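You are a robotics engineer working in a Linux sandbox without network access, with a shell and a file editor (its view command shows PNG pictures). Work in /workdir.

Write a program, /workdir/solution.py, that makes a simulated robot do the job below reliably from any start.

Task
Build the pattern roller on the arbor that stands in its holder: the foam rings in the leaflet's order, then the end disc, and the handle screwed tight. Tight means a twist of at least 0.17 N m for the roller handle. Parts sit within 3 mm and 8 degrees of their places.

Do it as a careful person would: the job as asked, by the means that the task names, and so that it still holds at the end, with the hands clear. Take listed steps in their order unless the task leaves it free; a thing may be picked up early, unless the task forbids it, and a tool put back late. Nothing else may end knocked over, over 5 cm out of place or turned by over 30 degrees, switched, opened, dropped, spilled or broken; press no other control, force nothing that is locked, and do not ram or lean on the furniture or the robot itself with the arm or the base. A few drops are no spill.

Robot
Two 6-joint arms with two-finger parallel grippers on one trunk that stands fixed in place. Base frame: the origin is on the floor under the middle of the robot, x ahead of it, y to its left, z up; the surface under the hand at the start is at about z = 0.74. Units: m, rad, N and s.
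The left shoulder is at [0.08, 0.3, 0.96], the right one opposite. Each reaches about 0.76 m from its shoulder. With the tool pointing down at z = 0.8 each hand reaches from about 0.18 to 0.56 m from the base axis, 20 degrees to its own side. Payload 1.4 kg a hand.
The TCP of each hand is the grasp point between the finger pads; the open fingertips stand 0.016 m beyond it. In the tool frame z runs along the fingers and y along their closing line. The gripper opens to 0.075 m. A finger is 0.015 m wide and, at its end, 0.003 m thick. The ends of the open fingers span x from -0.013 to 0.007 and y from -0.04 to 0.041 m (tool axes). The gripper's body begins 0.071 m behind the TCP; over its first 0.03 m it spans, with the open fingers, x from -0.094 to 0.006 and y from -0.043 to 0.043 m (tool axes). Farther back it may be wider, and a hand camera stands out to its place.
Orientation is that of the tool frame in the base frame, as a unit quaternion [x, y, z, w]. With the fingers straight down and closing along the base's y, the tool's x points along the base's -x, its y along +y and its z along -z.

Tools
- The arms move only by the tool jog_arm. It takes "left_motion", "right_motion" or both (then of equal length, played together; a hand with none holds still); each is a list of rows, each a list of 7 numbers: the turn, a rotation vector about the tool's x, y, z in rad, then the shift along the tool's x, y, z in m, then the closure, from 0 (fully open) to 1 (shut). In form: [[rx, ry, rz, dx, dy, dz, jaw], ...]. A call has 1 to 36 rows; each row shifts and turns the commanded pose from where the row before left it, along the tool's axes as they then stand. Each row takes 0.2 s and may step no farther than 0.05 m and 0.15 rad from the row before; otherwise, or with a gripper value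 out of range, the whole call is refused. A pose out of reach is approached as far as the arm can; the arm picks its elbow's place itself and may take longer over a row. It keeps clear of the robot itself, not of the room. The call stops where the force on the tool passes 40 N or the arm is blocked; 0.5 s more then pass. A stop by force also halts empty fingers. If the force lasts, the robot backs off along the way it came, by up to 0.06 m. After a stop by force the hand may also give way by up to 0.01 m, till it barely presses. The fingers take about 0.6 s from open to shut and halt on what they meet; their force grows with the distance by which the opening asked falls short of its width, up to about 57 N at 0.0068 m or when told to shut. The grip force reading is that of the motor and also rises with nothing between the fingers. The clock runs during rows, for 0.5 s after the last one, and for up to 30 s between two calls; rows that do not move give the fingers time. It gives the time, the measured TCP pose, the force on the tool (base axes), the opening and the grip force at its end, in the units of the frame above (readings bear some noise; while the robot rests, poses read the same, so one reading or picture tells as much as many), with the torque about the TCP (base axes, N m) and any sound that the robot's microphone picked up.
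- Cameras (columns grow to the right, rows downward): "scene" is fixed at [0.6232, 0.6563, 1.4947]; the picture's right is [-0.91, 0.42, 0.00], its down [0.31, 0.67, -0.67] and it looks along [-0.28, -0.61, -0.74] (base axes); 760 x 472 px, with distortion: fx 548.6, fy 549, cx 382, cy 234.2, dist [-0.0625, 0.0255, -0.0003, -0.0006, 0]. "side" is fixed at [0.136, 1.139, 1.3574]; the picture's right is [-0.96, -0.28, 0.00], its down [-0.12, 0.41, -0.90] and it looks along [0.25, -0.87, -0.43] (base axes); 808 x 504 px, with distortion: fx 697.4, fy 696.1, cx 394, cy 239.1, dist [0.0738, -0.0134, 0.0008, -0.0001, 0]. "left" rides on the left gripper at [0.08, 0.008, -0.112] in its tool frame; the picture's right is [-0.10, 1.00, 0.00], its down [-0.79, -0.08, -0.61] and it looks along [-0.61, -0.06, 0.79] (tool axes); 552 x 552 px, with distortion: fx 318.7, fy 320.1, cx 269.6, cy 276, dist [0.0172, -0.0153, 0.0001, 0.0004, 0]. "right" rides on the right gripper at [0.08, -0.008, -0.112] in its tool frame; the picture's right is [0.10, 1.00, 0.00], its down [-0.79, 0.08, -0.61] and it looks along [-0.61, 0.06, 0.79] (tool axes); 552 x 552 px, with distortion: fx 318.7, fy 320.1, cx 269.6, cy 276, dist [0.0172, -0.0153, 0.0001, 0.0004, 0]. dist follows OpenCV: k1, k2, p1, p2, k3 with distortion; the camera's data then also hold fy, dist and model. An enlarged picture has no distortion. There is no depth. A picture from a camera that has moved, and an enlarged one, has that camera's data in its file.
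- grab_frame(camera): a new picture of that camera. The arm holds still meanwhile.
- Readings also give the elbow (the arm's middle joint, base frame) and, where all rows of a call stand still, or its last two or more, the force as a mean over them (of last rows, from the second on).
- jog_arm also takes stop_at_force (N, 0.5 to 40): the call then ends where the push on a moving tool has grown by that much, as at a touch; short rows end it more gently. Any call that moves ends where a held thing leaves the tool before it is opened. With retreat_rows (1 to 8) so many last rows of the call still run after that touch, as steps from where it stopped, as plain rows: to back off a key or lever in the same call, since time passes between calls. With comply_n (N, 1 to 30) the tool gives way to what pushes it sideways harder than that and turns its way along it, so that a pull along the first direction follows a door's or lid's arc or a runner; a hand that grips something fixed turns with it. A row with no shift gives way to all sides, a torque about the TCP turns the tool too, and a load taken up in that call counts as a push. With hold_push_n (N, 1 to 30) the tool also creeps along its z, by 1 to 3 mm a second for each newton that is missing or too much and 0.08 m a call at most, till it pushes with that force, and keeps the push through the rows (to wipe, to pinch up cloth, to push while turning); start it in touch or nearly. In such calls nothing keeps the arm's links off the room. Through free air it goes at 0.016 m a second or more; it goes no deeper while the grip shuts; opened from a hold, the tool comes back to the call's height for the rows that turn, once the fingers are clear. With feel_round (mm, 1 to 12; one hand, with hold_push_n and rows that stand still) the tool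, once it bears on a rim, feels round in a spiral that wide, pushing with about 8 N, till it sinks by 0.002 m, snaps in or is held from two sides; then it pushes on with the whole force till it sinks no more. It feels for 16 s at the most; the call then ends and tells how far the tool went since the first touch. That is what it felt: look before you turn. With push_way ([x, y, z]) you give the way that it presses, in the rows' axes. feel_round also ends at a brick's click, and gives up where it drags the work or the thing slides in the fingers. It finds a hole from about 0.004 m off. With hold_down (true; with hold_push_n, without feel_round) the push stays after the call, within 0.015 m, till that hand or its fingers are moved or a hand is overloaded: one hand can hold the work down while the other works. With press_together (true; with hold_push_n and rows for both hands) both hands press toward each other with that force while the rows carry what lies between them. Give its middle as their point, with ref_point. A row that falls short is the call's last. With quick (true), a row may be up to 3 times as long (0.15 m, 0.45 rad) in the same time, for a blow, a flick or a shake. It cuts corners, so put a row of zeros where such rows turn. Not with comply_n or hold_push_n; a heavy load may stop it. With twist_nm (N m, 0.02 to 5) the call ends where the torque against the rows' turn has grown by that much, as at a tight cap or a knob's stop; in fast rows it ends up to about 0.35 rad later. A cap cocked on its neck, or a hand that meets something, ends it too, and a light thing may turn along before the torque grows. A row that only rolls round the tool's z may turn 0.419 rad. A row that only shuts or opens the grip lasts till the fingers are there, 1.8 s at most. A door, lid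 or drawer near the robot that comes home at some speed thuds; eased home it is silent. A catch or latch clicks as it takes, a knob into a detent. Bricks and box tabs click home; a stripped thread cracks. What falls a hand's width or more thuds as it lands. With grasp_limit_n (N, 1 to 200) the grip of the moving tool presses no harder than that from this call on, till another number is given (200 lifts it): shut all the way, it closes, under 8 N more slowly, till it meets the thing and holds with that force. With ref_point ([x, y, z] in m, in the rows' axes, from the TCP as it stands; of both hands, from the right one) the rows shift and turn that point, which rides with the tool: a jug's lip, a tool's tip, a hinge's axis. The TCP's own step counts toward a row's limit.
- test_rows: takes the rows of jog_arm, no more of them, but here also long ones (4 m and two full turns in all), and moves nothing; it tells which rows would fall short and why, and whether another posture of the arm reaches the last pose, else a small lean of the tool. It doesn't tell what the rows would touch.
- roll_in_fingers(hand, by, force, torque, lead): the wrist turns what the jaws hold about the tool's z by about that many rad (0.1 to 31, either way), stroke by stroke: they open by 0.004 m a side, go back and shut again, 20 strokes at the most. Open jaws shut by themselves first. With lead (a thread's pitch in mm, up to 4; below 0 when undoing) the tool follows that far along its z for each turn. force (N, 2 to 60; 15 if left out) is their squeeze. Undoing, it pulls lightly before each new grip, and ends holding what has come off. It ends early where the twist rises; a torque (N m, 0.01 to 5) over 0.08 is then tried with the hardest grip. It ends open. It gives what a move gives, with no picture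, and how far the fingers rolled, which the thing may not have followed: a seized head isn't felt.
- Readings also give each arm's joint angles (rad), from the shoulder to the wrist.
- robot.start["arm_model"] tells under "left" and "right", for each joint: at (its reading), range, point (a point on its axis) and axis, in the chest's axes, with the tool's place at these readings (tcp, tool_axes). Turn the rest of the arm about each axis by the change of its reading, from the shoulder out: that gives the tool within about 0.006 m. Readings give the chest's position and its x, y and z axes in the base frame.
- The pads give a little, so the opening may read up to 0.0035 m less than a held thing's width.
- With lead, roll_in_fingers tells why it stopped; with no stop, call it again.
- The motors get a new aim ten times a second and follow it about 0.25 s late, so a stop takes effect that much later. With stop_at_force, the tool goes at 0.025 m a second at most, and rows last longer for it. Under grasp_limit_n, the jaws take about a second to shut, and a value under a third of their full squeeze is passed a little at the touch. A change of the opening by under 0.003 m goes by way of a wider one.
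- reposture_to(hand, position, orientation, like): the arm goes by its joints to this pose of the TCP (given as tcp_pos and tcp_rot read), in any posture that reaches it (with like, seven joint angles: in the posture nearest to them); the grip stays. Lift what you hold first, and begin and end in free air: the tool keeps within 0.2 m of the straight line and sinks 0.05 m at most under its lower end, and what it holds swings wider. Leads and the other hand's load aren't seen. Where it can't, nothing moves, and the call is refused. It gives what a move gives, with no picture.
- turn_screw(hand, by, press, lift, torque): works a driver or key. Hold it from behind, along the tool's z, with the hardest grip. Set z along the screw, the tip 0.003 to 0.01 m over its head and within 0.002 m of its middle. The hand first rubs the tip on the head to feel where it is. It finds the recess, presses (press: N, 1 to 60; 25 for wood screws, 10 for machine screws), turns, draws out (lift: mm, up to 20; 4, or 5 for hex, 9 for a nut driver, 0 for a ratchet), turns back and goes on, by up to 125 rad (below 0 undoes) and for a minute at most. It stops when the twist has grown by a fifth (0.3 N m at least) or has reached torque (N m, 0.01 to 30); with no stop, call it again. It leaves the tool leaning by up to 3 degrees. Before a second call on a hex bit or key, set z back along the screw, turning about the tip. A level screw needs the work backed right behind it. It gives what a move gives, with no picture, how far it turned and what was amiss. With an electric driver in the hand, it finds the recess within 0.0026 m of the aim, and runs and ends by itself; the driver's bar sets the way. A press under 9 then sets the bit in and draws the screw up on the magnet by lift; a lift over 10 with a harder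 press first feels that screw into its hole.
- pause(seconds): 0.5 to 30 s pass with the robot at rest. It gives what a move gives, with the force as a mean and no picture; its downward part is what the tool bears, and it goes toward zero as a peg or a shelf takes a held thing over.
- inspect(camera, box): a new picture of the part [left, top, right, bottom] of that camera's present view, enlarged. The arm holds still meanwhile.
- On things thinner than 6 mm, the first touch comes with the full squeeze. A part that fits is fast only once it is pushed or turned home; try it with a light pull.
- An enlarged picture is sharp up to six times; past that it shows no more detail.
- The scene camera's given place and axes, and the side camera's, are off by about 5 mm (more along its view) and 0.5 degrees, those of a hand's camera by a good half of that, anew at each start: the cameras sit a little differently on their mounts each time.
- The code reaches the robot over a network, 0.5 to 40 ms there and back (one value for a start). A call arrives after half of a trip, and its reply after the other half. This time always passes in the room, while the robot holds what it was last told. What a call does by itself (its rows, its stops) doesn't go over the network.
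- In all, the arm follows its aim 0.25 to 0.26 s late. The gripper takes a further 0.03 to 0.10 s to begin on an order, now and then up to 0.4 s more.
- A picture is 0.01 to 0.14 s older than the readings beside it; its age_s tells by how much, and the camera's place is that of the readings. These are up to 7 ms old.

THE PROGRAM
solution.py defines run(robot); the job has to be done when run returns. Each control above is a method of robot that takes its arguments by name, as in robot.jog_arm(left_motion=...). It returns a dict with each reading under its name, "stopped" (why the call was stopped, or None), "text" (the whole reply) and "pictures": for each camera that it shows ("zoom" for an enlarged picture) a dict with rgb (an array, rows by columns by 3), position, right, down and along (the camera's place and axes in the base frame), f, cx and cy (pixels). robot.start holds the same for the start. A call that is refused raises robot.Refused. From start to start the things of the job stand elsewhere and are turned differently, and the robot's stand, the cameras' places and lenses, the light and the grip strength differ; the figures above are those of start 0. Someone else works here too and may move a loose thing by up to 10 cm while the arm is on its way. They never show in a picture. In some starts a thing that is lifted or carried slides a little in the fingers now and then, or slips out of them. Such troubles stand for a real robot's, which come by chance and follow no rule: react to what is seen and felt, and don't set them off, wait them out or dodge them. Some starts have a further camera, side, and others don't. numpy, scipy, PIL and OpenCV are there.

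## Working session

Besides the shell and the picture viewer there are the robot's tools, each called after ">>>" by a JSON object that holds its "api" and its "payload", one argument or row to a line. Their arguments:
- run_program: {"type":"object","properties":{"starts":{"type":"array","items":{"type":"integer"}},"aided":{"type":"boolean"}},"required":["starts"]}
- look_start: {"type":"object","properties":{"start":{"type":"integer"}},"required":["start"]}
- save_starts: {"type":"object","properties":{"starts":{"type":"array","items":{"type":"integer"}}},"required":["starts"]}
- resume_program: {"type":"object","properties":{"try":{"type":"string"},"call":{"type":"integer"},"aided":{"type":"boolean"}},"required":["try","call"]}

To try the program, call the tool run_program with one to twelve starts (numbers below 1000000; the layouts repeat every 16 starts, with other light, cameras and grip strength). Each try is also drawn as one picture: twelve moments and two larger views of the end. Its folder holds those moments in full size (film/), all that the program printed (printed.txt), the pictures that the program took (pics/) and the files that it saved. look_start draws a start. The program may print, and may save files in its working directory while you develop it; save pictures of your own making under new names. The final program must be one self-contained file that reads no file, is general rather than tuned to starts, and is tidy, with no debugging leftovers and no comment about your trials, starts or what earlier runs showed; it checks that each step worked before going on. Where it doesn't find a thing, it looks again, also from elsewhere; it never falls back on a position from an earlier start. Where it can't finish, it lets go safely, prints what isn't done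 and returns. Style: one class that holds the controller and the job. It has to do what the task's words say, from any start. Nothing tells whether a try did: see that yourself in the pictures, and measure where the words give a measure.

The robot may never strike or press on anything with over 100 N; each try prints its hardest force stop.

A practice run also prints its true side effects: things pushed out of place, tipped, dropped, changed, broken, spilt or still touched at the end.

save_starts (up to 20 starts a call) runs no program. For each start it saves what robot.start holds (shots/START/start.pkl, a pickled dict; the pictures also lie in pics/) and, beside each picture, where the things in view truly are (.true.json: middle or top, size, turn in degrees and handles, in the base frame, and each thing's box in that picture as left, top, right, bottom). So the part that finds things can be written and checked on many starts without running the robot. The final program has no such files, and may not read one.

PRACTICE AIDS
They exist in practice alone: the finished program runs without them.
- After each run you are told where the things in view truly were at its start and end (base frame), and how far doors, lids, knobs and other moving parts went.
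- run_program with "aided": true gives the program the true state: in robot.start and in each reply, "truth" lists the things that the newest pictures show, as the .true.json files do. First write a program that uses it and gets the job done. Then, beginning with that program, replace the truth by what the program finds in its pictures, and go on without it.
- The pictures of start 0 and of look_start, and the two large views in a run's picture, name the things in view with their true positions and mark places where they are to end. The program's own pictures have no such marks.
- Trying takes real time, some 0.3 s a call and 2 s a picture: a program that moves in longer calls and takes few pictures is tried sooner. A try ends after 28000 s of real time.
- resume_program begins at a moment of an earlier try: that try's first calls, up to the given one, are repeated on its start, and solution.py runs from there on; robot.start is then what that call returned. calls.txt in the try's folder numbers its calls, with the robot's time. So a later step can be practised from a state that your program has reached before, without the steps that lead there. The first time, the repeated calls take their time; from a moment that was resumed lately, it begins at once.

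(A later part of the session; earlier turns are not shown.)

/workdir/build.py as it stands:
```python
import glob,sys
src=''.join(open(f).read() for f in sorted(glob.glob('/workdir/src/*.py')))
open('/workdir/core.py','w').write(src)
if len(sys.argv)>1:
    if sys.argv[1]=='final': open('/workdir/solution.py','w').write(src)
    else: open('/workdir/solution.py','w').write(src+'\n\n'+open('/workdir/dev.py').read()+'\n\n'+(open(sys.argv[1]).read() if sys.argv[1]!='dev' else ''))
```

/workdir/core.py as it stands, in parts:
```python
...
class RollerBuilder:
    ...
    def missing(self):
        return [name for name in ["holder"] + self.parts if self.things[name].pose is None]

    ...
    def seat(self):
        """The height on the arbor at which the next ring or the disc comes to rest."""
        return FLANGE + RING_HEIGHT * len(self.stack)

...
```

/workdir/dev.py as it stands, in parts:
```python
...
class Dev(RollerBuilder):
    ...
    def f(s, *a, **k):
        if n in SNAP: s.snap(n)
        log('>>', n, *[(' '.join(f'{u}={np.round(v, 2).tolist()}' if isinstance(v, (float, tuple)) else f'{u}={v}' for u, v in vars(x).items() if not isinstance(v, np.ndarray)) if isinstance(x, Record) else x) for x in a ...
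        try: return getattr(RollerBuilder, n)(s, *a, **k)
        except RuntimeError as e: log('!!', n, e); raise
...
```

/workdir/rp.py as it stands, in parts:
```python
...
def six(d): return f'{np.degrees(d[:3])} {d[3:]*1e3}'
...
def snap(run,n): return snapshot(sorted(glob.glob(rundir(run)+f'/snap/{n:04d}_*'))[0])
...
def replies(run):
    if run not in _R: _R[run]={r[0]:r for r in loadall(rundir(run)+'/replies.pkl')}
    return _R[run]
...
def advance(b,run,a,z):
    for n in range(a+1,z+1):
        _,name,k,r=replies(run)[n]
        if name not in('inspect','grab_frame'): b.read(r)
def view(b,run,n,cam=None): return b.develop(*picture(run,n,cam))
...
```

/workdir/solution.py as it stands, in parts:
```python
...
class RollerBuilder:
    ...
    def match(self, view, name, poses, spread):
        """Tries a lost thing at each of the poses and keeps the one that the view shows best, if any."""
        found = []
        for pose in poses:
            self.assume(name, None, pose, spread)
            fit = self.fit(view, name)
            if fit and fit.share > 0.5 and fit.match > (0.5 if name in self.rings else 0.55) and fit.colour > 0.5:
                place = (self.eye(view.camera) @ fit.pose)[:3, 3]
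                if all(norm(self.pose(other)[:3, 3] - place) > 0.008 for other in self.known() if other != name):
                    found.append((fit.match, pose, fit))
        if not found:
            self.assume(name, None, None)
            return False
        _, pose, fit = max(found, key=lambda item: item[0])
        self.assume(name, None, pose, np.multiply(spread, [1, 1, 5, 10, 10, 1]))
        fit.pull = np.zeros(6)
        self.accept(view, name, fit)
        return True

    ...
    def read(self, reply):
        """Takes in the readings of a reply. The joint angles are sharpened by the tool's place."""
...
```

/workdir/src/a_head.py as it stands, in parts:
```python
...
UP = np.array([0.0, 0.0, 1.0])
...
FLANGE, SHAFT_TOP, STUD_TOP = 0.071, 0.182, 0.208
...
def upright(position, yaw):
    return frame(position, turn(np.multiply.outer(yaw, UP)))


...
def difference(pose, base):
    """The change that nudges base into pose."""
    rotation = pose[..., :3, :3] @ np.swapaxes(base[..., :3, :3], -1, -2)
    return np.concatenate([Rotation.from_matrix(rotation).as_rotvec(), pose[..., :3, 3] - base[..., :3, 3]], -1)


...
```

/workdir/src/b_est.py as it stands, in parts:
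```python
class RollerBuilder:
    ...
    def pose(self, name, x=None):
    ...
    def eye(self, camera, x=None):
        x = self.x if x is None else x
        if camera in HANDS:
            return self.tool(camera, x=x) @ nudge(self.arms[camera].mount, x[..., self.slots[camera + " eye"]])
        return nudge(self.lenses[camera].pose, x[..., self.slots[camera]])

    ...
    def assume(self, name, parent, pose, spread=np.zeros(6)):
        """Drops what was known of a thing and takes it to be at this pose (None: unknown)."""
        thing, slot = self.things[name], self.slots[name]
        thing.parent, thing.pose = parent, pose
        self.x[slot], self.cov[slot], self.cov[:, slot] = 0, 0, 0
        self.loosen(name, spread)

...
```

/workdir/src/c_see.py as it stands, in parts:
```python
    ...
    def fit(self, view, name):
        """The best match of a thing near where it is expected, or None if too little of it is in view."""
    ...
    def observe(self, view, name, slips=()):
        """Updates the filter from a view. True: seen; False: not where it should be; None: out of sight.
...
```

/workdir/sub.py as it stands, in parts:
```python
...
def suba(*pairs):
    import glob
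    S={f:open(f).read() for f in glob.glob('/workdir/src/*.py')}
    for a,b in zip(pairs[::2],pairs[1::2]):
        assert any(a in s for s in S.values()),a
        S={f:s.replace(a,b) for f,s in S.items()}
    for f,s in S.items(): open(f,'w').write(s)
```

```bash
cd /workdir && cat src/g_mount.py src/h_run.py dev.py x5.py; cat summ.py; cat ol lg sub.py
```

```text
    # ----- putting on -----

    def over_arbor(self, hand, height, yaw):
        """The tool's pose that holds the part on the arbor's axis."""
        return self.pose("arbor") @ upright(np.multiply.outer(height, UP), yaw) @ self.relative(hand, self.arms[hand].held)

    def height(self, name):
        return self.relative(name, "arbor")[2, 3]

    def seat(self):
        """The height on the arbor at which the next ring or the disc comes to rest."""
        return FLANGE + RING_HEIGHT * len(self.stack)

    def jostled(self, doubt=1):
        """The arbor has play in its holder; after a touch it may stand a little differently."""
        self.assume("arbor", "holder", np.eye(4), doubt * ARBOR_PLAY)

    def add_to_stack(self, name, height):
        self.assume(name, "arbor", upright(height * UP, yaw_of(self.relative(name, "arbor"))),
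                    [0.004, 0.004, 0.03, 0.0003, 0.0003, 0.001 if name == "handle" else 0.0003])
        self.stack.append(name)
        self.jostled()

    def bring(self, hand):
        """Carries the held part over the arbor and tells the yaw at which it will go on."""
        name = self.arms[hand].held
        yaws = np.arange(0, 2 * np.pi, np.pi / 2 if name in self.rings else np.pi / 36)
        q, cost = self.costs(hand, self.over_arbor(hand, STUD_TOP + 0.022, yaws), None, self.stack + ["arbor"])
        cost = worst(cost + 0.3 * q[:, 5] ** 2, 12 if name == "handle" else 0, 0)
        if np.isinf(cost.min()):
            raise RuntimeError(f"the {name} can't reach the arbor as it is held")
        self.go(hand, q[cost.argmin()])
        self.sight(hand, 0.06)
        return yaws[cost.argmin()]

    def sight(self, hand, lowest=SHAFT_TOP - 0.025):
        """Sees the held part together with the arbor down to this height, from all sides."""
        name = self.arms[hand].held
        points = np.r_[carry(self.pose(name), self.things[name].shape.core),
                       carry(self.pose("arbor"), np.outer([lowest, STUD_TOP], UP))]
        view = self.look(hand, points, 0.012)
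        self.check_hold(hand, view)
        seen = [self.observe(view, other) for other in self.stack[-2:] + ["arbor"]]
        for camera in self.fixed_cameras:
            view = self.look(camera, points, 0.02)
            seen += [all([self.observe(view, other) for other in (*self.stack[-1:], name, "arbor")][-2:])]
        if not any(seen):
            raise RuntimeError("the arbor is not seen under the hand")

    def line_up(self, hand, mouth, yaw, play, aside):
        """Brings the held part just over a step of the arbor, till the pictures show it true within the play."""
        def hover():
            q = self.joints_for(hand, shifted(self.over_arbor(hand, mouth - 0.001, yaw), aside), self.arms[hand].q)[0]
            return self.tool(hand, self.dipped(hand, q, -0.005))

        for _ in range(6):
            self.settle(hand, hover(), play)
            self.sight(hand)
            if norm(self.misfit(hand, hover(), play)[0]) < 1.2:
                return

    def enter(self, hand, mouth, yaw, play, depth):
        """Sinks the held part over a step of the arbor. If it rests on the step, it is lifted and tried again."""
        arm = self.arms[hand]
        for attempt in range(10):
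            self.line_up(hand, mouth, yaw, play, turn(2.4 * attempt * UP)[0] * play[1] * (attempt > 1))
            self.travel(hand, [self.dipped(hand, arm.q, self.height(arm.held) - mouth + depth)], step=0.004, free=False)
            self.check_hold(hand, self.close_up(hand, arm.held))
            if self.height(arm.held) < mouth - 0.6 * depth:
                return
            self.travel(hand, [self.dipped(hand, arm.q, self.height(arm.held) - mouth - 0.005)], free=False)
            self.jostled()
            self.sight(hand)
        raise RuntimeError(f"the {arm.held} does not go onto the arbor")

    def mount(self, hand):
        """Threads the held ring or disc onto the arbor, guides it down as far as the palm allows and lets it go."""
        name, yaw = self.arms[hand].held, self.bring(hand)
        if name == "disc":
            self.enter(hand, STUD_TOP, yaw, (0.04, 0.0006, 0.0025), 0.008)
        else:
            self.settle(hand, self.over_arbor(hand, STUD_TOP + 0.008, yaw), (0.04, 0.002, 0.005))
            self.enter(hand, SHAFT_TOP, yaw, (0.025, 0.0011, 0.0025), 0.02)
        release = max(self.seat() + 0.002, STUD_TOP - PALM_DEPTH)
        if self.height(name) > release + 0.003:
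            self.straight(hand, self.over_arbor(hand, release, yaw), 0.008, False)
        self.let_go(hand, "arbor")
        self.add_to_stack(name, self.seat())
        self.rise(hand, STUD_TOP + 0.02 - release)
        if not any(self.watch(camera, name) for camera in [hand] + self.fixed_cameras):
            self.assume(self.stack.pop(), None, None)
            raise RuntimeError(f"the {name} is not seen on its seat")

    # ----- screwing -----

    def start_thread(self, hand):
        """Sets the held handle on the stud and gives it a first turn under a light push."""
        yaw = self.bring(hand)
        self.enter(hand, STUD_TOP, yaw, (0.025, 0.0006, 0.0025), 0.011)
        poses = self.over_arbor(hand, self.height("handle") - 0.003, yaw - np.linspace(0, np.pi / 3, 13)[1:])
        self.travel(hand, self.joints_for(hand, poses, self.arms[hand].q)[0], free=False)
        self.let_go(hand, "arbor")
        self.add_to_stack("handle", self.height("handle"))

    def plan_strokes(self, hand):
        """The tilt, and the first and last heading, of the widest strokes that are easy on the arm."""
        swings, tilts = sweep(range(-180, 180, 5))
        headings = self.bearing(hand, self.pose("handle")[:3, 3]) + swings
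        cost = self.costs(hand, self.grasp_poses("handle", headings, tilts), OPENING["handle"], self.stack + ["arbor"])[1]
        cost = (cost + 0.1 * swings ** 2 + 5 * (tilts - 0.6) ** 2).reshape(-1, len(TILTS))
        wide, narrow = worst(cost, 26, 0), worst(cost, 14, 0)
        best, steps = (wide.argmin(), 26) if wide.min() < narrow.min() + 1.5 else (narrow.argmin(), 14)
        if np.isinf(narrow.min()):
            raise RuntimeError("the arm has no room to turn the handle")
        return tilts[best], headings[best], headings[best] - np.radians(5 * steps)

    def heading(self, hand):
        return yaw_of(self.tool(hand)[:, 1:]) - np.pi / 2

    def swing(self, hand, heading, tilt, push=0.0):
        """Takes the hand round the handle to a heading; while it turns the handle, it bears down a little."""
        start = np.array([self.heading(hand), np.arccos(-self.tool(hand)[2, 2])])
        change = wrap([heading, tilt] - start)
        steps = start + np.outer(np.linspace(0, 1, int(norm(change) / 0.1) + 2)[1:], change)
        poses = shifted(self.grasp_poses("handle", *steps.T), -push * UP)
        self.travel(hand, self.joints_for(hand, poses, self.arms[hand].q)[0], free=not push)

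    def gauge(self, hand):
        """Sees how the handle stands, and tells the gap between it and the end disc."""
        view = self.look(hand, carry(self.pose("handle"), np.outer([-0.02, 0.05], UP)), 0.015)
        for doubt in (1, 4):
            self.jostled(doubt)
            self.loosen("handle", doubt * np.array([0.005, 0.005, 0.06, 0.0001, 0.0001, 0.0003]))
            if self.observe(view, "disc"):
                self.observe(view, self.stack[-3])
            if self.observe(view, "handle"):
                return self.relative("handle", "disc")[2, 3] - DISC_HEIGHT
        raise RuntimeError("the handle is not seen on the stud")

    def take_handle(self, hand, heading, tilt, force):
        """Grips the handle across the flats nearest to this heading, and tells the gap under it."""
        def squared():
            return heading - wrap(heading - yaw_of(self.pose("handle")) - np.pi / 2, np.pi / 3)

        heading = squared()
        self.swing(hand, heading, tilt)
        gap = self.gauge(hand)
        self.settle(hand, self.grasp_poses("handle", squared(), tilt), (0.05, 0.002, 0.004))
        self.grip(hand, 0, 2, grasp_limit_n=force)
        if not 0.018 < self.arms[hand].width < 0.03:
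            raise RuntimeError("the fingers did not close on the handle")
        return gap

    def twist(self, hand, heading, tilt, push=0.0015):
        """Turns the gripped handle to a heading and gives the torque that it takes."""
        start, handle = self.heading(hand), self.things["handle"]
        self.swing(hand, heading, tilt, push)
        turned = wrap(self.heading(hand) - start)
        handle.pose = handle.pose @ upright(turned / (2 * np.pi) * PITCH * UP, turned)
        return self.reply[hand + "_ft_torque"][2]

    def screw(self):
        """Turns the handle down stroke by stroke, in short steps near the end, until it is tight on the end disc."""
        hand = self.main_hand()
        tilt, first, last = self.plan_strokes(hand)
        if not self.at_arbor(hand):
            grasp = self.grasp_poses("handle", (first + last) / 2, tilt)
            self.park(HANDS[hand == "left"])
            self.go(hand, self.joints_for(hand, grasp @ frame(-HOVER * UP))[0], OPENING["handle"])
            self.gauge(hand)
            self.straight(hand, self.grasp_poses("handle", (first + last) / 2, tilt))
        torques, gap = [0.03] * 3, np.inf
        for _ in range(70):
            goal = TIGHT + np.clip(np.median(torques), 0, 0.15)
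            rising = torques[-1] > goal - 0.1
            gap = self.take_handle(hand, first - np.pi / 6, tilt, FIRM if rising or gap < 0.0015 else GENTLE)
            heading = last + wrap(self.heading(hand) - last)
            while heading > last + 0.03 and min(torques[-2:]) < goal:
                step = np.clip(goal - max(torques[-3:]), 0.05, 0.25) if rising or gap < 0.0008 else np.pi
                heading = max(last, heading - step)
                torques.append(self.twist(hand, heading, tilt))
            if min(torques[-2:]) >= goal:
                break
            self.grip(hand, OPENING["handle"])
        else:
            raise RuntimeError("the handle does not get tight")
        self.twist(hand, self.heading(hand) + EASE, tilt)
        self.grip(hand, OPENING["handle"])
        if self.gauge(hand) > 0.0015:
            self.unscrew(hand, tilt, first, last)
            raise RuntimeError("the handle binds before it reaches the end disc")

    def unscrew(self, hand, tilt, first, last):
        """Turns the handle back by most of a turn, so that a crossed thread can take anew."""
        for _ in range(3):
            self.take_handle(hand, last + np.pi / 6, tilt, FIRM)
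            self.twist(hand, first, tilt, 0.0003)
            self.grip(hand, OPENING["handle"])

    # ----- the whole job -----

    def at_arbor(self, hand):
        return "arbor" in self.known() and norm(self.relative(hand, "arbor")[:2, 3]) < 0.035

    def withdraw(self, hand):
        """Takes the hand off the arbor or up from the table."""
        if not self.arms[hand].held:
            self.grip(hand, 0.06)
        if self.at_arbor(hand) and "handle" in self.stack:
            self.straight(hand, self.tool(hand) @ frame(-HOVER * UP))
        else:
            missing = TABLE + (STUD_TOP + 0.035 if self.at_arbor(hand) else HOVER) - self.tool(hand)[2, 3]
            if missing > 0.005:
                self.rise(hand, missing)

    def free_hands(self):
        """Ends with both hands empty and in free air."""
        for hand, arm in self.arms.items():
            if arm.held:
                self.grip(hand, 0, 6)
                if self.holds(hand):
                    self.attempt(lambda: self.check_hold(hand, self.look(hand)))
                else:
                    self.assume(arm.held, None, None)
                    arm.held = None
            self.withdraw(hand)
            if arm.held:
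                self.set_down(hand)

    def check_arbor(self):
        """A part that got lost may have fallen onto the arbor. If it has slid to its seat, it counts as put on."""
        hand, arbor = self.main_hand(), self.pose("arbor")
        poses = [arbor @ upright(height * UP, yaw)
                 for height in np.arange(self.seat(), STUD_TOP + 0.005, 0.008) for yaw in np.radians([0, 30, 60])]
        for swing in (0, 0.6, -0.6):
            lost = [name for name in self.missing() if self.things[name].touched
                    and (self.things[name].kind,) == self.order[len(self.stack):][:1]]
            if not lost:
                return
            self.park(HANDS[hand == "left"])
            self.vantage(hand, arbor[:3, 3] + 0.14 * UP, 0.25, swing, 0.6)
            view = self.look(hand, carry(arbor, np.outer([FLANGE, STUD_TOP + 0.03], UP)))
            self.observe(view, "holder")
            if not self.match(view, lost[0], poses, [0.15, 0.15, 0.15, 0.002, 0.002, 0.004]):
                self.scan(self.look(hand))
            elif lost[0] != "handle" and abs(self.height(lost[0]) - self.seat()) < 0.004:
                self.add_to_stack(lost[0], self.seat())

    def build(self):
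        if not self.order:
            self.survey()
        while len(self.stack) < len(self.order) - 1:
            self.mount(self.fetch(self.order[len(self.stack)]))
        if "handle" not in self.stack:
            self.start_thread(self.fetch("handle"))
        self.screw()

    def attempt(self, *steps):
        """Runs the steps and tells whether all of them worked."""
        try:
            for step in steps:
                step()
        except (RuntimeError, self.robot.Refused) as trouble:
            print(f"Trouble: {trouble}")
            return False
        return True

    def run(self):
        self.read(self.robot.start)
        done, setbacks = self.attempt(self.build), []
        while not done and "arbor" in self.known() and setbacks.count(len(self.stack)) < 4:
            setbacks.append(len(self.stack))
            done = self.attempt(self.free_hands, self.jostled, self.check_arbor, self.build)
        self.attempt(self.free_hands, *(functools.partial(self.park, hand) for hand in HANDS))
        if done:
            print("The roller is built and its handle is tight.")
        else:
            print("Not done: " + ", ".join([f"putting on the {name}" for name in self.parts if name not in self.stack]
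                                           + ["tightening the handle"]))


def run(robot):
    RollerBuilder(robot).run()
import sys, os, pickle, time, traceback
sys.path.insert(0, '/workdir')
import draw
np.set_printoptions(precision=1, suppress=True, linewidth=220, floatmode='fixed')
LOG = open('log.txt', 'w', buffering=1); os.makedirs('dbg', exist_ok=True); os.makedirs('snap', exist_ok=True)
T0 = time.time()
class Tap:
    def __init__(s, robot, n=0):
        s.r = robot; s.start = robot.start; s.Refused = robot.Refused; s.n = n; s.f = open('replies.pkl', 'wb'); s.truth = robot.start.get('truth')
        pickle.dump((0, 'start', None, robot.start), s.f)
    def __getattr__(s, name):
        def call(**k):
            s.n += 1
            try: r = getattr(s.r, name)(**k)
            except s.Refused as e:
                log('REFUSED', name, e); pickle.dump((s.n, name, k, str(e)), s.f); raise
            s.truth = r.get('truth', s.truth)
            pickle.dump((s.n, name, k, {**r, 'pictures': {c: {a: b for a, b in p.items() if a != 'rgb'} for c, p in r['pictures'].items()}}), s.f); s.f.flush()
            extra = [l for l in r['text'].split('\n') if not l.startswith(('t:', 'left_', 'right_', 'chest', 'left joints', 'right joints', 'stops so far')) and 'f, cx and cy' not in l]
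            if name not in ('inspect', 'grab_frame') and (extra or r['stopped']): log('TEXT', r['stopped'], extra)
            return r
        return call
TAP = None
def log(*a): print(f'[{TAP.n if TAP else 0}]', *a, file=LOG)
def deg(a): return np.degrees(a)
def six(d): return f'{deg(d[:3])} {d[3:]*1e3}'
class Dev(RollerBuilder):
    def snap(s, tag):
        pickle.dump({k: v for k, v in s.__dict__.items() if k not in ('robot', 'shapes', 'things', 'reply')} | {'things': {n: (t.kind, t.parent, t.pose) for n, t in s.things.items()}, 'reply': {k: v for k, v in s.reply.items() if k != 'pictures'}}, open(f'snap/{TAP.n:04d}_{tag}.pkl', 'wb'))
    @classmethod
    def load(cls, robot, path):
        s = cls(Record(start=pickle.load(open('/workdir/shots/0/start.pkl', 'rb')))); d = pickle.load(open(path, 'rb'))
        for h in HANDS: d['arms'][h] = Record(**{**vars(s.arms[h]), **vars(d['arms'][h])})
        s.__dict__.update(d); s.robot = robot
        s.things = {n: Record(moves=0, touched=False, kind=k, parent=p, pose=T, shape=finger_shape(round(s.arms[p].width, 3)) if k == 'fingers' else s.shapes[k]) for n, (k, p, T) in s.things.items()}
        return s
    def fit(s, view, name, *a, **k):
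        f = s.lastfit = super().fit(view, name, *a, **k); return f
    def observe(s, view, name, *a, **k):
        ok = super().observe(view, name, *a, **k); f = s.lastfit
        if f is not None:
            log(f'   obs {view.camera} {name}: {ok} m{f.match:.2f} c{f.colour:.2f} o{f.odd:.1f} s{f.share:.2f}')
            if ok is False or (view.camera in HANDS and view.f > 400) or view.f > 2000:
                try: cv2.imwrite(f'dbg/{TAP.n:04d}_{view.camera[:2]}_{name.replace(" ", "")}.jpg', draw.crop(s, view, name, f, 390, f'{TAP.n} {ok}'))
                except Exception: pass
        return ok
    def search(s, view, name, *a, **k):
        ok = super().search(view, name, *a, **k)
        log('   search', view.camera, name, ok, s.pose(name)[:3, 3] * 1e3 if ok else ''); return ok
    def travel(s, hand, corners, *a, **k):
        arm = s.arms[hand]; q0 = arm.q; super().travel(hand, corners, *a, **k)
        log('   travel', hand, len(corners), 'err', (arm.q - corners[-1]) * 1e3, difference(s.tool(hand), s.tool(hand, corners[-1]))[3:] * 1e3, 'mv', (corners[-1] - q0) * 1e3 if abs(corners[-1] - q0).max() < .05 else '')
    def sight(s, hand, *a, **k):
        s.state(hand, 'moved'); super().sight(hand, *a, **k); s.state(hand, 'seen ')
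    def check_hold(s, hand, view):
        n = s.arms[hand].held; a = s.relative(n, hand); super().check_hold(hand, view); c = difference(s.relative(n, hand), a)
        if norm(c[3:]) > 0.002 or norm(c[:3]) > 0.08: log('SLID', n, six(c))
    def enter(s, hand, *a, **k):
        super().enter(hand, *a, **k); s.state(hand, 'entered'); s.true(s.arms[hand].held)
    def let_go(s, hand, *a, **k):
        n = s.arms[hand].held; s.state(hand, 'let_go'); super().let_go(hand, *a, **k); s.true(n)
    def gauge(s, hand):
        s.snap('gauge'); g = super().gauge(hand); log('GAP %.2f' % (g * 1e3), six(difference(s.relative('handle', 'arbor'), upright([0, 0, 0], yaw_of(s.relative('handle', 'arbor')))))); s.true('handle'); return g
    def twist(s, hand, *a, **k):
        h = s.heading(hand); t = super().twist(hand, *a, **k); log('STROKE %.0f -> %.0f' % (deg(h), deg(s.heading(hand))), t, s.reply[hand + '_contact_force'], s.arms[hand].width); return t
    def plan_strokes(s, hand):
        p = super().plan_strokes(hand); log('STROKES', deg(np.array(p))); return p
    def state(s, hand, tag=''):
        r = s.reply; arm = s.arms[hand]
        log(tag, 'rel', six(difference(s.relative(arm.held, 'arbor'), upright([0, 0, 0], np.round(yaw_of(s.relative(arm.held, 'arbor')) / (np.pi / 2)) * np.pi / 2 if arm.held in s.rings else yaw_of(s.relative(arm.held, 'arbor'))))) if arm.held else '', 'F', r.get(hand + '_mean force', r[hand + '_contact_force']), r[hand + '_ft_torque'], 'w', arm.width, r[hand + '_grip_force'])
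    def true(s, name):
        k = {'holder': 'arbor', 'handle': 'roller handle'}.get(name, s.things[name].kind); p = s.pose(name)
        c = [t for t in TAP.truth or [] if k in t['name']]
        if c:
            t = min(c, key=lambda t: norm(p[:3, 3] - t['centre'])); log('TRUE', name, t['centre'], t['yaw'], t['tilt'], t['foot_top_z'], 'est', p[:3, 3] * 1e3, '%.1f' % deg(yaw_of(p)))
def _traced(n):
    def f(s, *a, **k):
        if n in SNAP: s.snap(n)
        log('>>', n, *[(' '.join(f'{u}={np.round(v, 2).tolist()}' if isinstance(v, (float, tuple)) else f'{u}={v}' for u, v in vars(x).items() if not isinstance(v, np.ndarray)) if isinstance(x, Record) else x) for x in a if not isinstance(x, np.ndarray)], f't={s.reply.get("t")} real={time.time() - T0:.0f} cpu={time.process_time():.0f}')
        try: return getattr(RollerBuilder, n)(s, *a, **k)
        except RuntimeError as e: log('!!', n, e); raise
    return f
SNAP = ('pick', 'fetch', 'mount', 'screw', 'free_hands', 'check_arbor', 'start_thread', 'line_up', 'set_down', 'hunt')
for _n in SNAP + ('survey', 'bring', 'park', 'vantage', 'anchor', 'unscrew', 'find_bore'):
    if hasattr(RollerBuilder, _n): setattr(Dev, _n, _traced(_n))
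def begin(robot, snap=None):
    global TAP
    TAP = Tap(robot, int(os.path.basename(snap)[:4]) if snap else 0)
    return Dev.load(TAP, snap) if snap else Dev(TAP)
def run(robot):
    b = begin(robot)
    try: b.run()
    except Exception: log(traceback.format_exc()); raise
    import resource; log('END', resource.getrusage(0).ru_maxrss // 1024, 'MB', f't={b.reply.get("t")} real={time.time() - T0:.0f} cpu={time.process_time():.0f}')
class Dropper(Dev):
    carrying = False
    def drop(s, hand, phase):
        key = (len(s.stack), phase)
        if key in DROPS:
            DROPS.remove(key); arm = s.arms[hand]; n = arm.held
            s.grip(hand, arm.width + 0.008, 3); s.grip(hand, 0, 6); s.look('scene'); log('>> DROPPED', n, phase)
            log('NOW', [(t['centre'], t['yaw'], t['tilt']) for t in TAP.truth or [] if {'handle': 'roller handle'}.get(n, s.things[n].kind) in t['name']])
            raise RuntimeError('test drop')
    def go(s, hand, goal, width=None):
        if s.carrying and (len(s.stack), 'carry') in DROPS:
            path = s.subdivide(hand, [s.arms[hand].q, *s.route(hand, goal, width)], 0.03, 0.1)
            s.travel(hand, path[:max(1, int(RNG.uniform(.1, .85) * len(path)))]); s.carrying = False
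            s.drop(hand, 'carry')
        super().go(hand, goal, width)
    def bring(s, hand):
        s.drop(hand, 'lift'); s.carrying = True
        try: y = super().bring(hand)
        finally: s.carrying = False
        s.drop(hand, 'over'); return y
    def line_up(s, hand, *a):
        super().line_up(hand, *a); s.drop(hand, 'lined')
def run(robot):
    global DROPS, RNG
    RNG = np.random.default_rng(int(robot.start['pictures']['scene']['rgb'].sum()))
    ph = ['lift', 'carry', 'carry', 'over', 'lined']
    DROPS = [(int(i), str(RNG.choice(ph))) for i in [*RNG.choice(7, 2, replace=False), 7, 8]]
    b = begin(robot); b.__class__ = Dropper; log('DROPS', DROPS)
    try: b.run()
    except Exception: log(traceback.format_exc()); raise
    log('END', f't={b.reply.get("t")} real={time.time() - T0:.0f} cpu={time.process_time():.0f}')
import sys,glob,re,os
for d in sorted(glob.glob(f'/workdir/runs/{int(sys.argv[1]):03d}_*'),key=lambda d:int(d.split('start')[1])):
    L=open(d+'/log.txt').read()
    parts=re.split(r'\[\d+\] >> fetch ',L)[1:]
    print(os.path.basename(d),(re.findall(r'\[\d+\] END.*',L) or ['-'])[0],'| lineups',' '.join(f"{p[:3]}{p.count('>> line_up')}"+'d'*p.count('>> set_down')+'p'*(p.count('>> pick')-1)+'h'*p.count('>> hunt') for p in parts))
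    if len(sys.argv)>2:
        for l in re.findall(r'STROKE .*',L)[-2:]: print('     ',l[:150])
#!/bin/bash
# ol run start [from] : outline
awk -F'[][]' -v a=${3:-0} -v b=${4:-99999} '$2>=a && $2<=b' /workdir/runs/$(printf %03d $1)_start$2/log.txt | grep -E '>>|!!|TEXT|DROPS|NOW|SLID|REFUSED|Error' | grep -v -E '>> (park|vantage|bring|line_up|mount|survey|anchor)|!! (fetch|bring|line_up|free_hands) (the|a|test|some)|!! .* test drop' | sed -E 's/  +/ /g; s/ t=.*//; s/name=//; s/hand=//; s/grasp=//' | cut -c1-${W:-130}
#!/bin/bash
# lg run start from to [exclude]
awk -F'[][]' -v a=$3 -v b=$4 '$2>=a && $2<=b' /workdir/runs/$(printf %03d $1)_start$2/log.txt | grep -v -E "${5:-moved}" | sed -E 's/  +/ /g; s/ t=.*//' | cut -c1-150
def sub(f,*pairs):
    f='/workdir/'+(f if f in('dev.py','rp.py') else 'src/'+f); s=open(f).read()
    for a,b in zip(pairs[::2],pairs[1::2]):
        assert s.count(a)>=1,(f,a); s=s.replace(a,b)
    open(f,'w').write(s)
def meth(f,name,text):
    """replace a method (or append if absent)"""
    import re
    f='/workdir/src/'+f; s=open(f).read(); m=re.search(r'^(    @staticmethod\n)?    def '+name+r'\(.*?(?=^    def |^    @|^    # -----|^\S|\Z)',s,re.S|re.M)
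    tail=m.group(0)[len(m.group(0).rstrip('\n')):]
    open(f,'w').write(s[:m.start()]+(text.strip('\n')+tail if text else '')+s[m.end():])
def suba(*pairs):
    import glob
    S={f:open(f).read() for f in glob.glob('/workdir/src/*.py')}
    for a,b in zip(pairs[::2],pairs[1::2]):
        assert any(a in s for s in S.values()),a
        S={f:s.replace(a,b) for f,s in S.items()}
    for f,s in S.items(): open(f,'w').write(s)
```

```bash
cd /workdir && cat rp.py; cat t_tw.py; ./ol 18 48 | tail -30; ls runs/018_start48/snap | grep check_arbor; ls runs/018_start54/snap | grep check_arbor; df -h /workdir | tail -1
```

```text
"""offline helpers: load a snapshot, step through recorded calls"""
import pickle,sys,glob,os,json,numpy as np,cv2
from core import *
import draw
np.set_printoptions(precision=1, suppress=True, linewidth=220, floatmode='fixed')
def six(d): return f'{np.degrees(d[:3])} {d[3:]*1e3}'
def loadall(p):
    f=open(p,'rb'); out=[]
    while True:
        try: out.append(pickle.load(f))
        except (EOFError,pickle.UnpicklingError): return out
def rundir(n): return glob.glob(f'/workdir/runs/{int(n):03d}_*')[0] if not isinstance(n,tuple) else f'/workdir/runs/{n[0]:03d}_start{n[1]}'
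def snapshot(path):
    s=RollerBuilder(Record(start=pickle.load(open('/workdir/shots/0/start.pkl','rb')))); d=pickle.load(open(path,'rb'))
    for h in HANDS: d['arms'][h]=Record(**{**vars(s.arms[h]),**vars(d['arms'][h])})
    s.__dict__.update(d)
    s.things={n:Record(moves=0,touched=False,kind=k,parent=p,pose=T,shape=finger_shape(round(s.arms[p].width,3)) if k=='fingers' else s.shapes[k]) for n,(k,p,T) in s.things.items()}
    return s
def snap(run,n): return snapshot(sorted(glob.glob(rundir(run)+f'/snap/{n:04d}_*'))[0])
_R={}
def replies(run):
    if run not in _R: _R[run]={r[0]:r for r in loadall(rundir(run)+'/replies.pkl')}
    return _R[run]
def picfile(run,n):
    calls=[i for i,r in replies(run).items() if r[1] in('inspect','grab_frame')]
    files=sorted(glob.glob(rundir(run)+'/pics/*.png'),key=lambda f:int(os.path.basename(f).split('_')[0]))
    return files[len(files)-len(calls):][calls.index(n)]
def picture(run,n,cam=None):
    _,name,k,r=replies(run)[n]
    if n==0: return cam,r['pictures'][cam]
    key='zoom' if name=='inspect' else k['camera']
    f=picfile(run,n)
    return k['camera'],{**r['pictures'][key],'rgb':cv2.imread(f)[...,::-1]}
def advance(b,run,a,z):
    for n in range(a+1,z+1):
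        _,name,k,r=replies(run)[n]
        if name not in('inspect','grab_frame'): b.read(r)
def view(b,run,n,cam=None): return b.develop(*picture(run,n,cam))
def nextpic(run,n):
    return picfile(run,min(i for i,r in replies(run).items() if i>=n and r[1] in('inspect','grab_frame')))
from rp import *
run=int(sys.argv[1]); N=int(sys.argv[2])
for st in map(int,sys.argv[3:]):
    R=replies((run,st)); print('==',st); last=None
    L=open(rundir((run,st))+'/log.txt').read(); import re
    z=int(re.findall(r'\[(\d+)\] STROKE',L)[-1])
    for n in range(z-N,z+5):
        if n not in R: break
        _,name,k,r=R[n]
        if name!='jog_arm': continue
        h=[x for x in HANDS if x+'_motion' in k][0]; T=r['truth']
        a=[t for t in T if 'arbor' in t['name']]; rings=sorted([t for t in T if 'ring' in t['name']],key=lambda t:t['centre'][2])
        g=lambda s:[t['yaw'] for t in T if s in t['name']]
        print(n,r[h+'_ft_torque'][2],'w',r[h+'_gripper_width'],'arbor',[(t['yaw'],t['tilt']) for t in a],'rings',[int(wrap(t['yaw']-(a[0]['yaw'] if a else 0),90)) for t in rings],'disc',g('end disc'),'handle',g('roller handle'))
[85] >> free_hands
[89] >> check_arbor
[92] >> fetch diamond
[92] >> pick cost=0.03 diamond ring 2 left [-0.23, 0.44, 0.0] direct=True
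[115] >> fetch striped
[115] >> pick cost=0.82 striped ring 1 right [-0.66, 0.72, 0.0] direct=True
[140] >> fetch diamond
[140] >> pick cost=0.07 diamond ring 1 left [-0.23, 0.52, 0.0] direct=True
[170] >> fetch ribbed
[170] >> pick cost=0.06 ribbed ring 1 left [-1.6, 0.44, 0.0] direct=True
[180] SLID ribbed ring 1 [ 0.4 -1.8 0.8] [2.6 0.0 5.9]
[194] >> fetch dotted
[194] >> pick cost=0.86 dotted ring 1 left [-1.16, 0.59, 0.0] direct=True
[224] >> fetch disc
[224] >> pick cost=0.0 disc left [-0.82, 0.44, 0.0] direct=True
[239] >> DROPPED disc over
[239] NOW [([0.46, 0.101, 0.928], 0.0, 0)]
[239] >> free_hands
[242] >> check_arbor
[248] >> fetch disc
[248] >> free_hands
[250] >> check_arbor
[250] >> fetch disc
[250] >> free_hands
[252] >> check_arbor
[252] >> fetch disc
[252] >> free_hands
[254] >> check_arbor
[254] >> fetch disc
[254] >> free_hands
0031_check_arbor.pkl
0089_check_arbor.pkl
0242_check_arbor.pkl
0250_check_arbor.pkl
0252_check_arbor.pkl
0254_check_arbor.pkl
0149_check_arbor.pkl
0238_check_arbor.pkl
0244_check_arbor.pkl
0246_check_arbor.pkl
0248_check_arbor.pkl
/dev/vda        252G  3.9G   78G   5% /
```

```bash
cd /workdir && ./lg 18 48 242 254 | head -40; ./ol 18 54 225 | head -20; ./lg 18 54 238 244 | head -20
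cat > t_ca.py <<'E'
from rp import *
def test(run,s0,name):
    b=snap(run,s0); b.order=[]
    R=replies(run); last=s0
    arbor=b.pose("arbor")
    poses = [arbor @ upright(height * UP, yaw) for height in np.arange(b.seat(), STUD_TOP + 0.005, 0.008) for yaw in np.radians([0, 30, 60])]
    for n in range(s0+1,s0+7):
        if R[n][1]=='inspect':
            advance(b,run,last,n); last=n
            v=view(b,run,n); print(n,b.observe(v,'holder'))
            for p in poses:
                b.assume(name,None,p,[0.15, 0.15, 0.15, 0.002, 0.002, 0.004]); f=b.fit(v,name)
                if f: print('   ',round(p[2,3]-.74,3),'m%.2f c%.2f s%.2f'%(f.match,f.colour,f.share),six(difference(b.eye(v.camera)@f.pose,arbor)))
            b.assume(name,None,None)
test((18,48),242,'disc')
b=snap((18,54),238); print(b.missing())
test((18,54),238,b.missing()[0])
E
python3 t_ca.py
```

```text
[242] >> check_arbor
[242] >> park right
[242] >> vantage left 0.25 0 0.6
[243] travel left 1 err [-0.7 -4.0 -3.7 5.4 -0.2 0.9] [-0.3 0.3 2.2] mv 
[244] obs left left fingers: True m0.89 c1.00 o0.4 s1.00
[244] obs left holder: True m0.71 c0.55 o3.2 s0.30
[244] obs left handle: True m0.69 c0.81 o7.9 s0.74
[244] search left disc False 
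[245] obs left holder: True m0.70 c0.01 o12.2 s0.10
[245] >> park right
[245] >> vantage left 0.25 0.6 0.6
[246] travel left 1 err [ 1.5 -0.6 -0.7 0.7 -2.5 -2.5] [-0.6 -0.7 0.3] mv 
[247] obs left left fingers: True m0.85 c1.00 o0.1 s1.00
[247] obs left holder: True m0.68 c0.01 o1.8 s0.37
[247] obs left handle: True m0.65 c0.83 o5.7 s0.99
[247] search left disc True [726.0 -15.3 758.5]
[248] obs left holder: True m0.67 c0.00 o10.9 s0.13
[248] >> fetch disc
[248] !! fetch the disc is out of reach
[248] >> free_hands
[250] >> check_arbor
[250] >> fetch disc
[250] !! fetch the disc is out of reach
[250] >> free_hands
[252] >> check_arbor
[252] >> fetch disc
[252] !! fetch the disc is out of reach
[252] >> free_hands
[254] >> check_arbor
[254] >> fetch disc
[254] !! fetch the disc is out of reach
[254] >> free_hands
[235] >> DROPPED dotted ring 2 over
[235] NOW [([0.459, -0.049, 0.922], 2.0, 17), ([0.46, -0.05, 0.819], -180.0, 0)]
[235] >> free_hands
[238] >> check_arbor
[242] >> fetch dotted
[242] >> free_hands
[244] >> check_arbor
[244] >> fetch dotted
[244] >> free_hands
[246] >> check_arbor
[246] >> fetch dotted
[246] >> free_hands
[248] >> check_arbor
[248] >> fetch dotted
[248] >> free_hands
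[238] >> check_arbor
[238] >> park left
[239] travel left 2 err [-2.0 -8.1 -0.9 5.1 -3.9 -3.1] [-0.9 -0.8 1.6] mv 
[239] >> vantage right 0.25 0 0.6
[240] travel right 1 err [ 4.4 1.3 -5.1 2.8 4.9 6.0] [-0.1 1.4 1.1] mv 
[241] obs right right fingers: True m0.73 c1.00 o1.9 s1.00
[241] obs right holder: True m0.46 c0.68 o1.5 s0.29
[241] search right dotted ring 2 True [791.8 205.3 745.1]
[242] obs right holder: True m0.61 c0.06 o5.6 s0.10
[242] >> fetch dotted
[242] !! fetch the dotted ring 2 is out of reach
[242] >> free_hands
[244] >> check_arbor
[244] >> fetch dotted
[244] !! fetch the dotted ring 2 is out of reach
[244] >> free_hands
245 True
    0.183 m0.97 c0.43 s0.58 [-0.2 -0.6  1.4] [  1.1  -0.0 181.1]
    0.183 m0.97 c0.33 s0.58 [-0.3 -0.5 31.5] [  1.1  -0.0 181.1]
    0.183 m0.97 c0.41 s0.58 [-0.4 -0.4 61.5] [  1.1  -0.0 181.1]
    0.191 m0.97 c0.41 s0.59 [-0.2 -0.6  0.7] [  1.0   0.0 181.2]
    0.191 m0.97 c0.33 s0.59 [-0.3 -0.5 30.7] [  1.0   0.0 181.2]
    0.191 m0.97 c0.41 s0.59 [-0.4 -0.4 60.7] [  1.0   0.0 181.2]
    0.199 m0.97 c0.33 s0.59 [-0.2 -0.6  6.9] [  1.0   0.0 181.2]
    0.199 m0.96 c0.41 s0.59 [-0.3 -0.5 38.8] [  1.0   0.0 181.2]
    0.199 m0.97 c0.36 s0.58 [-0.4 -0.4 55.0] [  1.1  -0.0 181.1]
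    0.207 m0.38 c0.00 s0.96 [-0.3 21.9 -0.7] [ -5.2   9.5 194.1]
    0.207 m0.51 c0.00 s0.90 [ 3.7 24.8 27.7] [  9.0 -11.4 197.3]
    0.207 m0.46 c0.00 s0.90 [10.5 23.9 58.6] [  1.6  -6.6 200.5]
248 None
    0.183 m0.92 c0.33 s0.63 [ 0.0 -0.6 -0.6] [ -0.6  -0.4 181.6]
    0.183 m0.93 c0.32 s0.63 [-0.1 -0.7 29.3] [ -0.6  -0.4 181.6]
    0.183 m0.92 c0.36 s0.63 [-0.2 -0.6 59.6] [ -0.6  -0.4 181.6]
    0.191 m0.92 c0.33 s0.63 [ 0.0 -0.6 -0.1] [ -0.7  -0.4 181.6]
    0.191 m0.93 c0.32 s0.63 [-0.1 -0.6 29.0] [ -0.7  -0.4 181.6]
    0.191 m0.93 c0.36 s0.63 [-0.2 -0.6 59.2] [ -0.7  -0.4 181.6]
    0.199 m0.92 c0.36 s0.62 [ 0.1 -0.6 -8.3] [ -0.7  -0.4 181.6]
    0.199 m0.93 c0.33 s0.62 [-0.1 -0.7 38.7] [ -0.6  -0.4 181.6]
    0.199 m0.92 c0.29 s0.63 [-0.2 -0.6 58.2] [ -0.8  -0.4 181.6]
    0.207 m0.33 c0.00 s0.96 [-4.0 21.9 -3.1] [ -8.3  -8.2 202.3]
    0.207 m0.41 c0.00 s0.96 [ 9.2 21.3 28.3] [ -7.5   4.0 202.5]
    0.207 m0.42 c0.02 s0.95 [15.5 18.5 60.0] [ -7.3   4.1 202.4]
['dotted ring 2']
242 True
    0.167 m0.82 c1.00 s0.83 [-10.5 -13.7  -0.3] [  2.9   0.8 172.4]
    0.167 m0.81 c1.00 s0.83 [-10.6 -13.6   0.4] [  2.9   0.9 172.4]
    0.167 m0.81 c1.00 s0.83 [-18.7  -2.5  88.3] [  3.0   0.9 172.4]
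    0.175 m0.82 c1.00 s0.83 [-10.6 -13.7  -0.1] [  2.9   0.8 172.4]
    0.175 m0.82 c1.00 s0.83 [-10.6 -13.6   0.4] [  2.9   0.8 172.4]
    0.175 m0.82 c1.00 s0.83 [-18.7  -2.5  88.2] [  2.9   0.8 172.4]
    0.183 m0.82 c1.00 s0.83 [-10.5 -13.7  -0.3] [  2.9   0.8 172.4]
    0.183 m0.82 c1.00 s0.83 [-10.6 -13.6   0.2] [  2.9   0.8 172.4]
    0.183 m0.82 c1.00 s0.83 [-18.7  -2.5  88.3] [  2.9   0.8 172.4]
    0.191 m0.33 c1.00 s0.94 [-11.3 -22.3 -12.4] [ -5.6  -6.4 178.3]
    0.191 m0.32 c1.00 s0.96 [-15.2 -16.7   2.3] [ -8.3  -8.0 179.5]
    0.191 m0.32 c1.00 s0.94 [-24.7  -9.6  70.6] [ -5.4  -6.3 178.2]
    0.199 m0.29 c0.93 s0.90 [-14.4   6.0   3.2] [ -0.9  -0.3 181.4]
    0.199 m0.41 c0.25 s0.97 [ 1.0 21.4  8.8] [ -2.4 -23.9 189.7]
    0.199 m0.30 c0.07 s0.93 [13.8 16.6 57.9] [  4.7 -22.7 188.4]
    0.207 m0.17 c0.13 s1.00 [15.1 18.5  1.2] [-11.1 -10.5 194.7]
    0.207 m0.34 c0.00 s0.87 [ 0.5 22.2 19.8] [  8.0  -5.6 202.0]
    0.207 m0.39 c0.00 s0.86 [11.1 22.8 55.1] [  4.1 -17.9 204.0]
```

```bash
cd /workdir && python3 - <<'E'
from sub import *
suba('''            if fit and fit.share > 0.5 and fit.match > (0.5 if name in self.rings else 0.55) and fit.colour > 0.5:
''','''            if (fit and fit.share > 0.5 and fit.match > (0.5 if name in self.rings else 0.55)
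                    and fit.colour > (0.2 if fit.match > 0.85 else 0.5)):
''')
E
python3 build.py dev && python3 -c "import ast;ast.parse(open('solution.py').read())"
```

```text
(no output)
```

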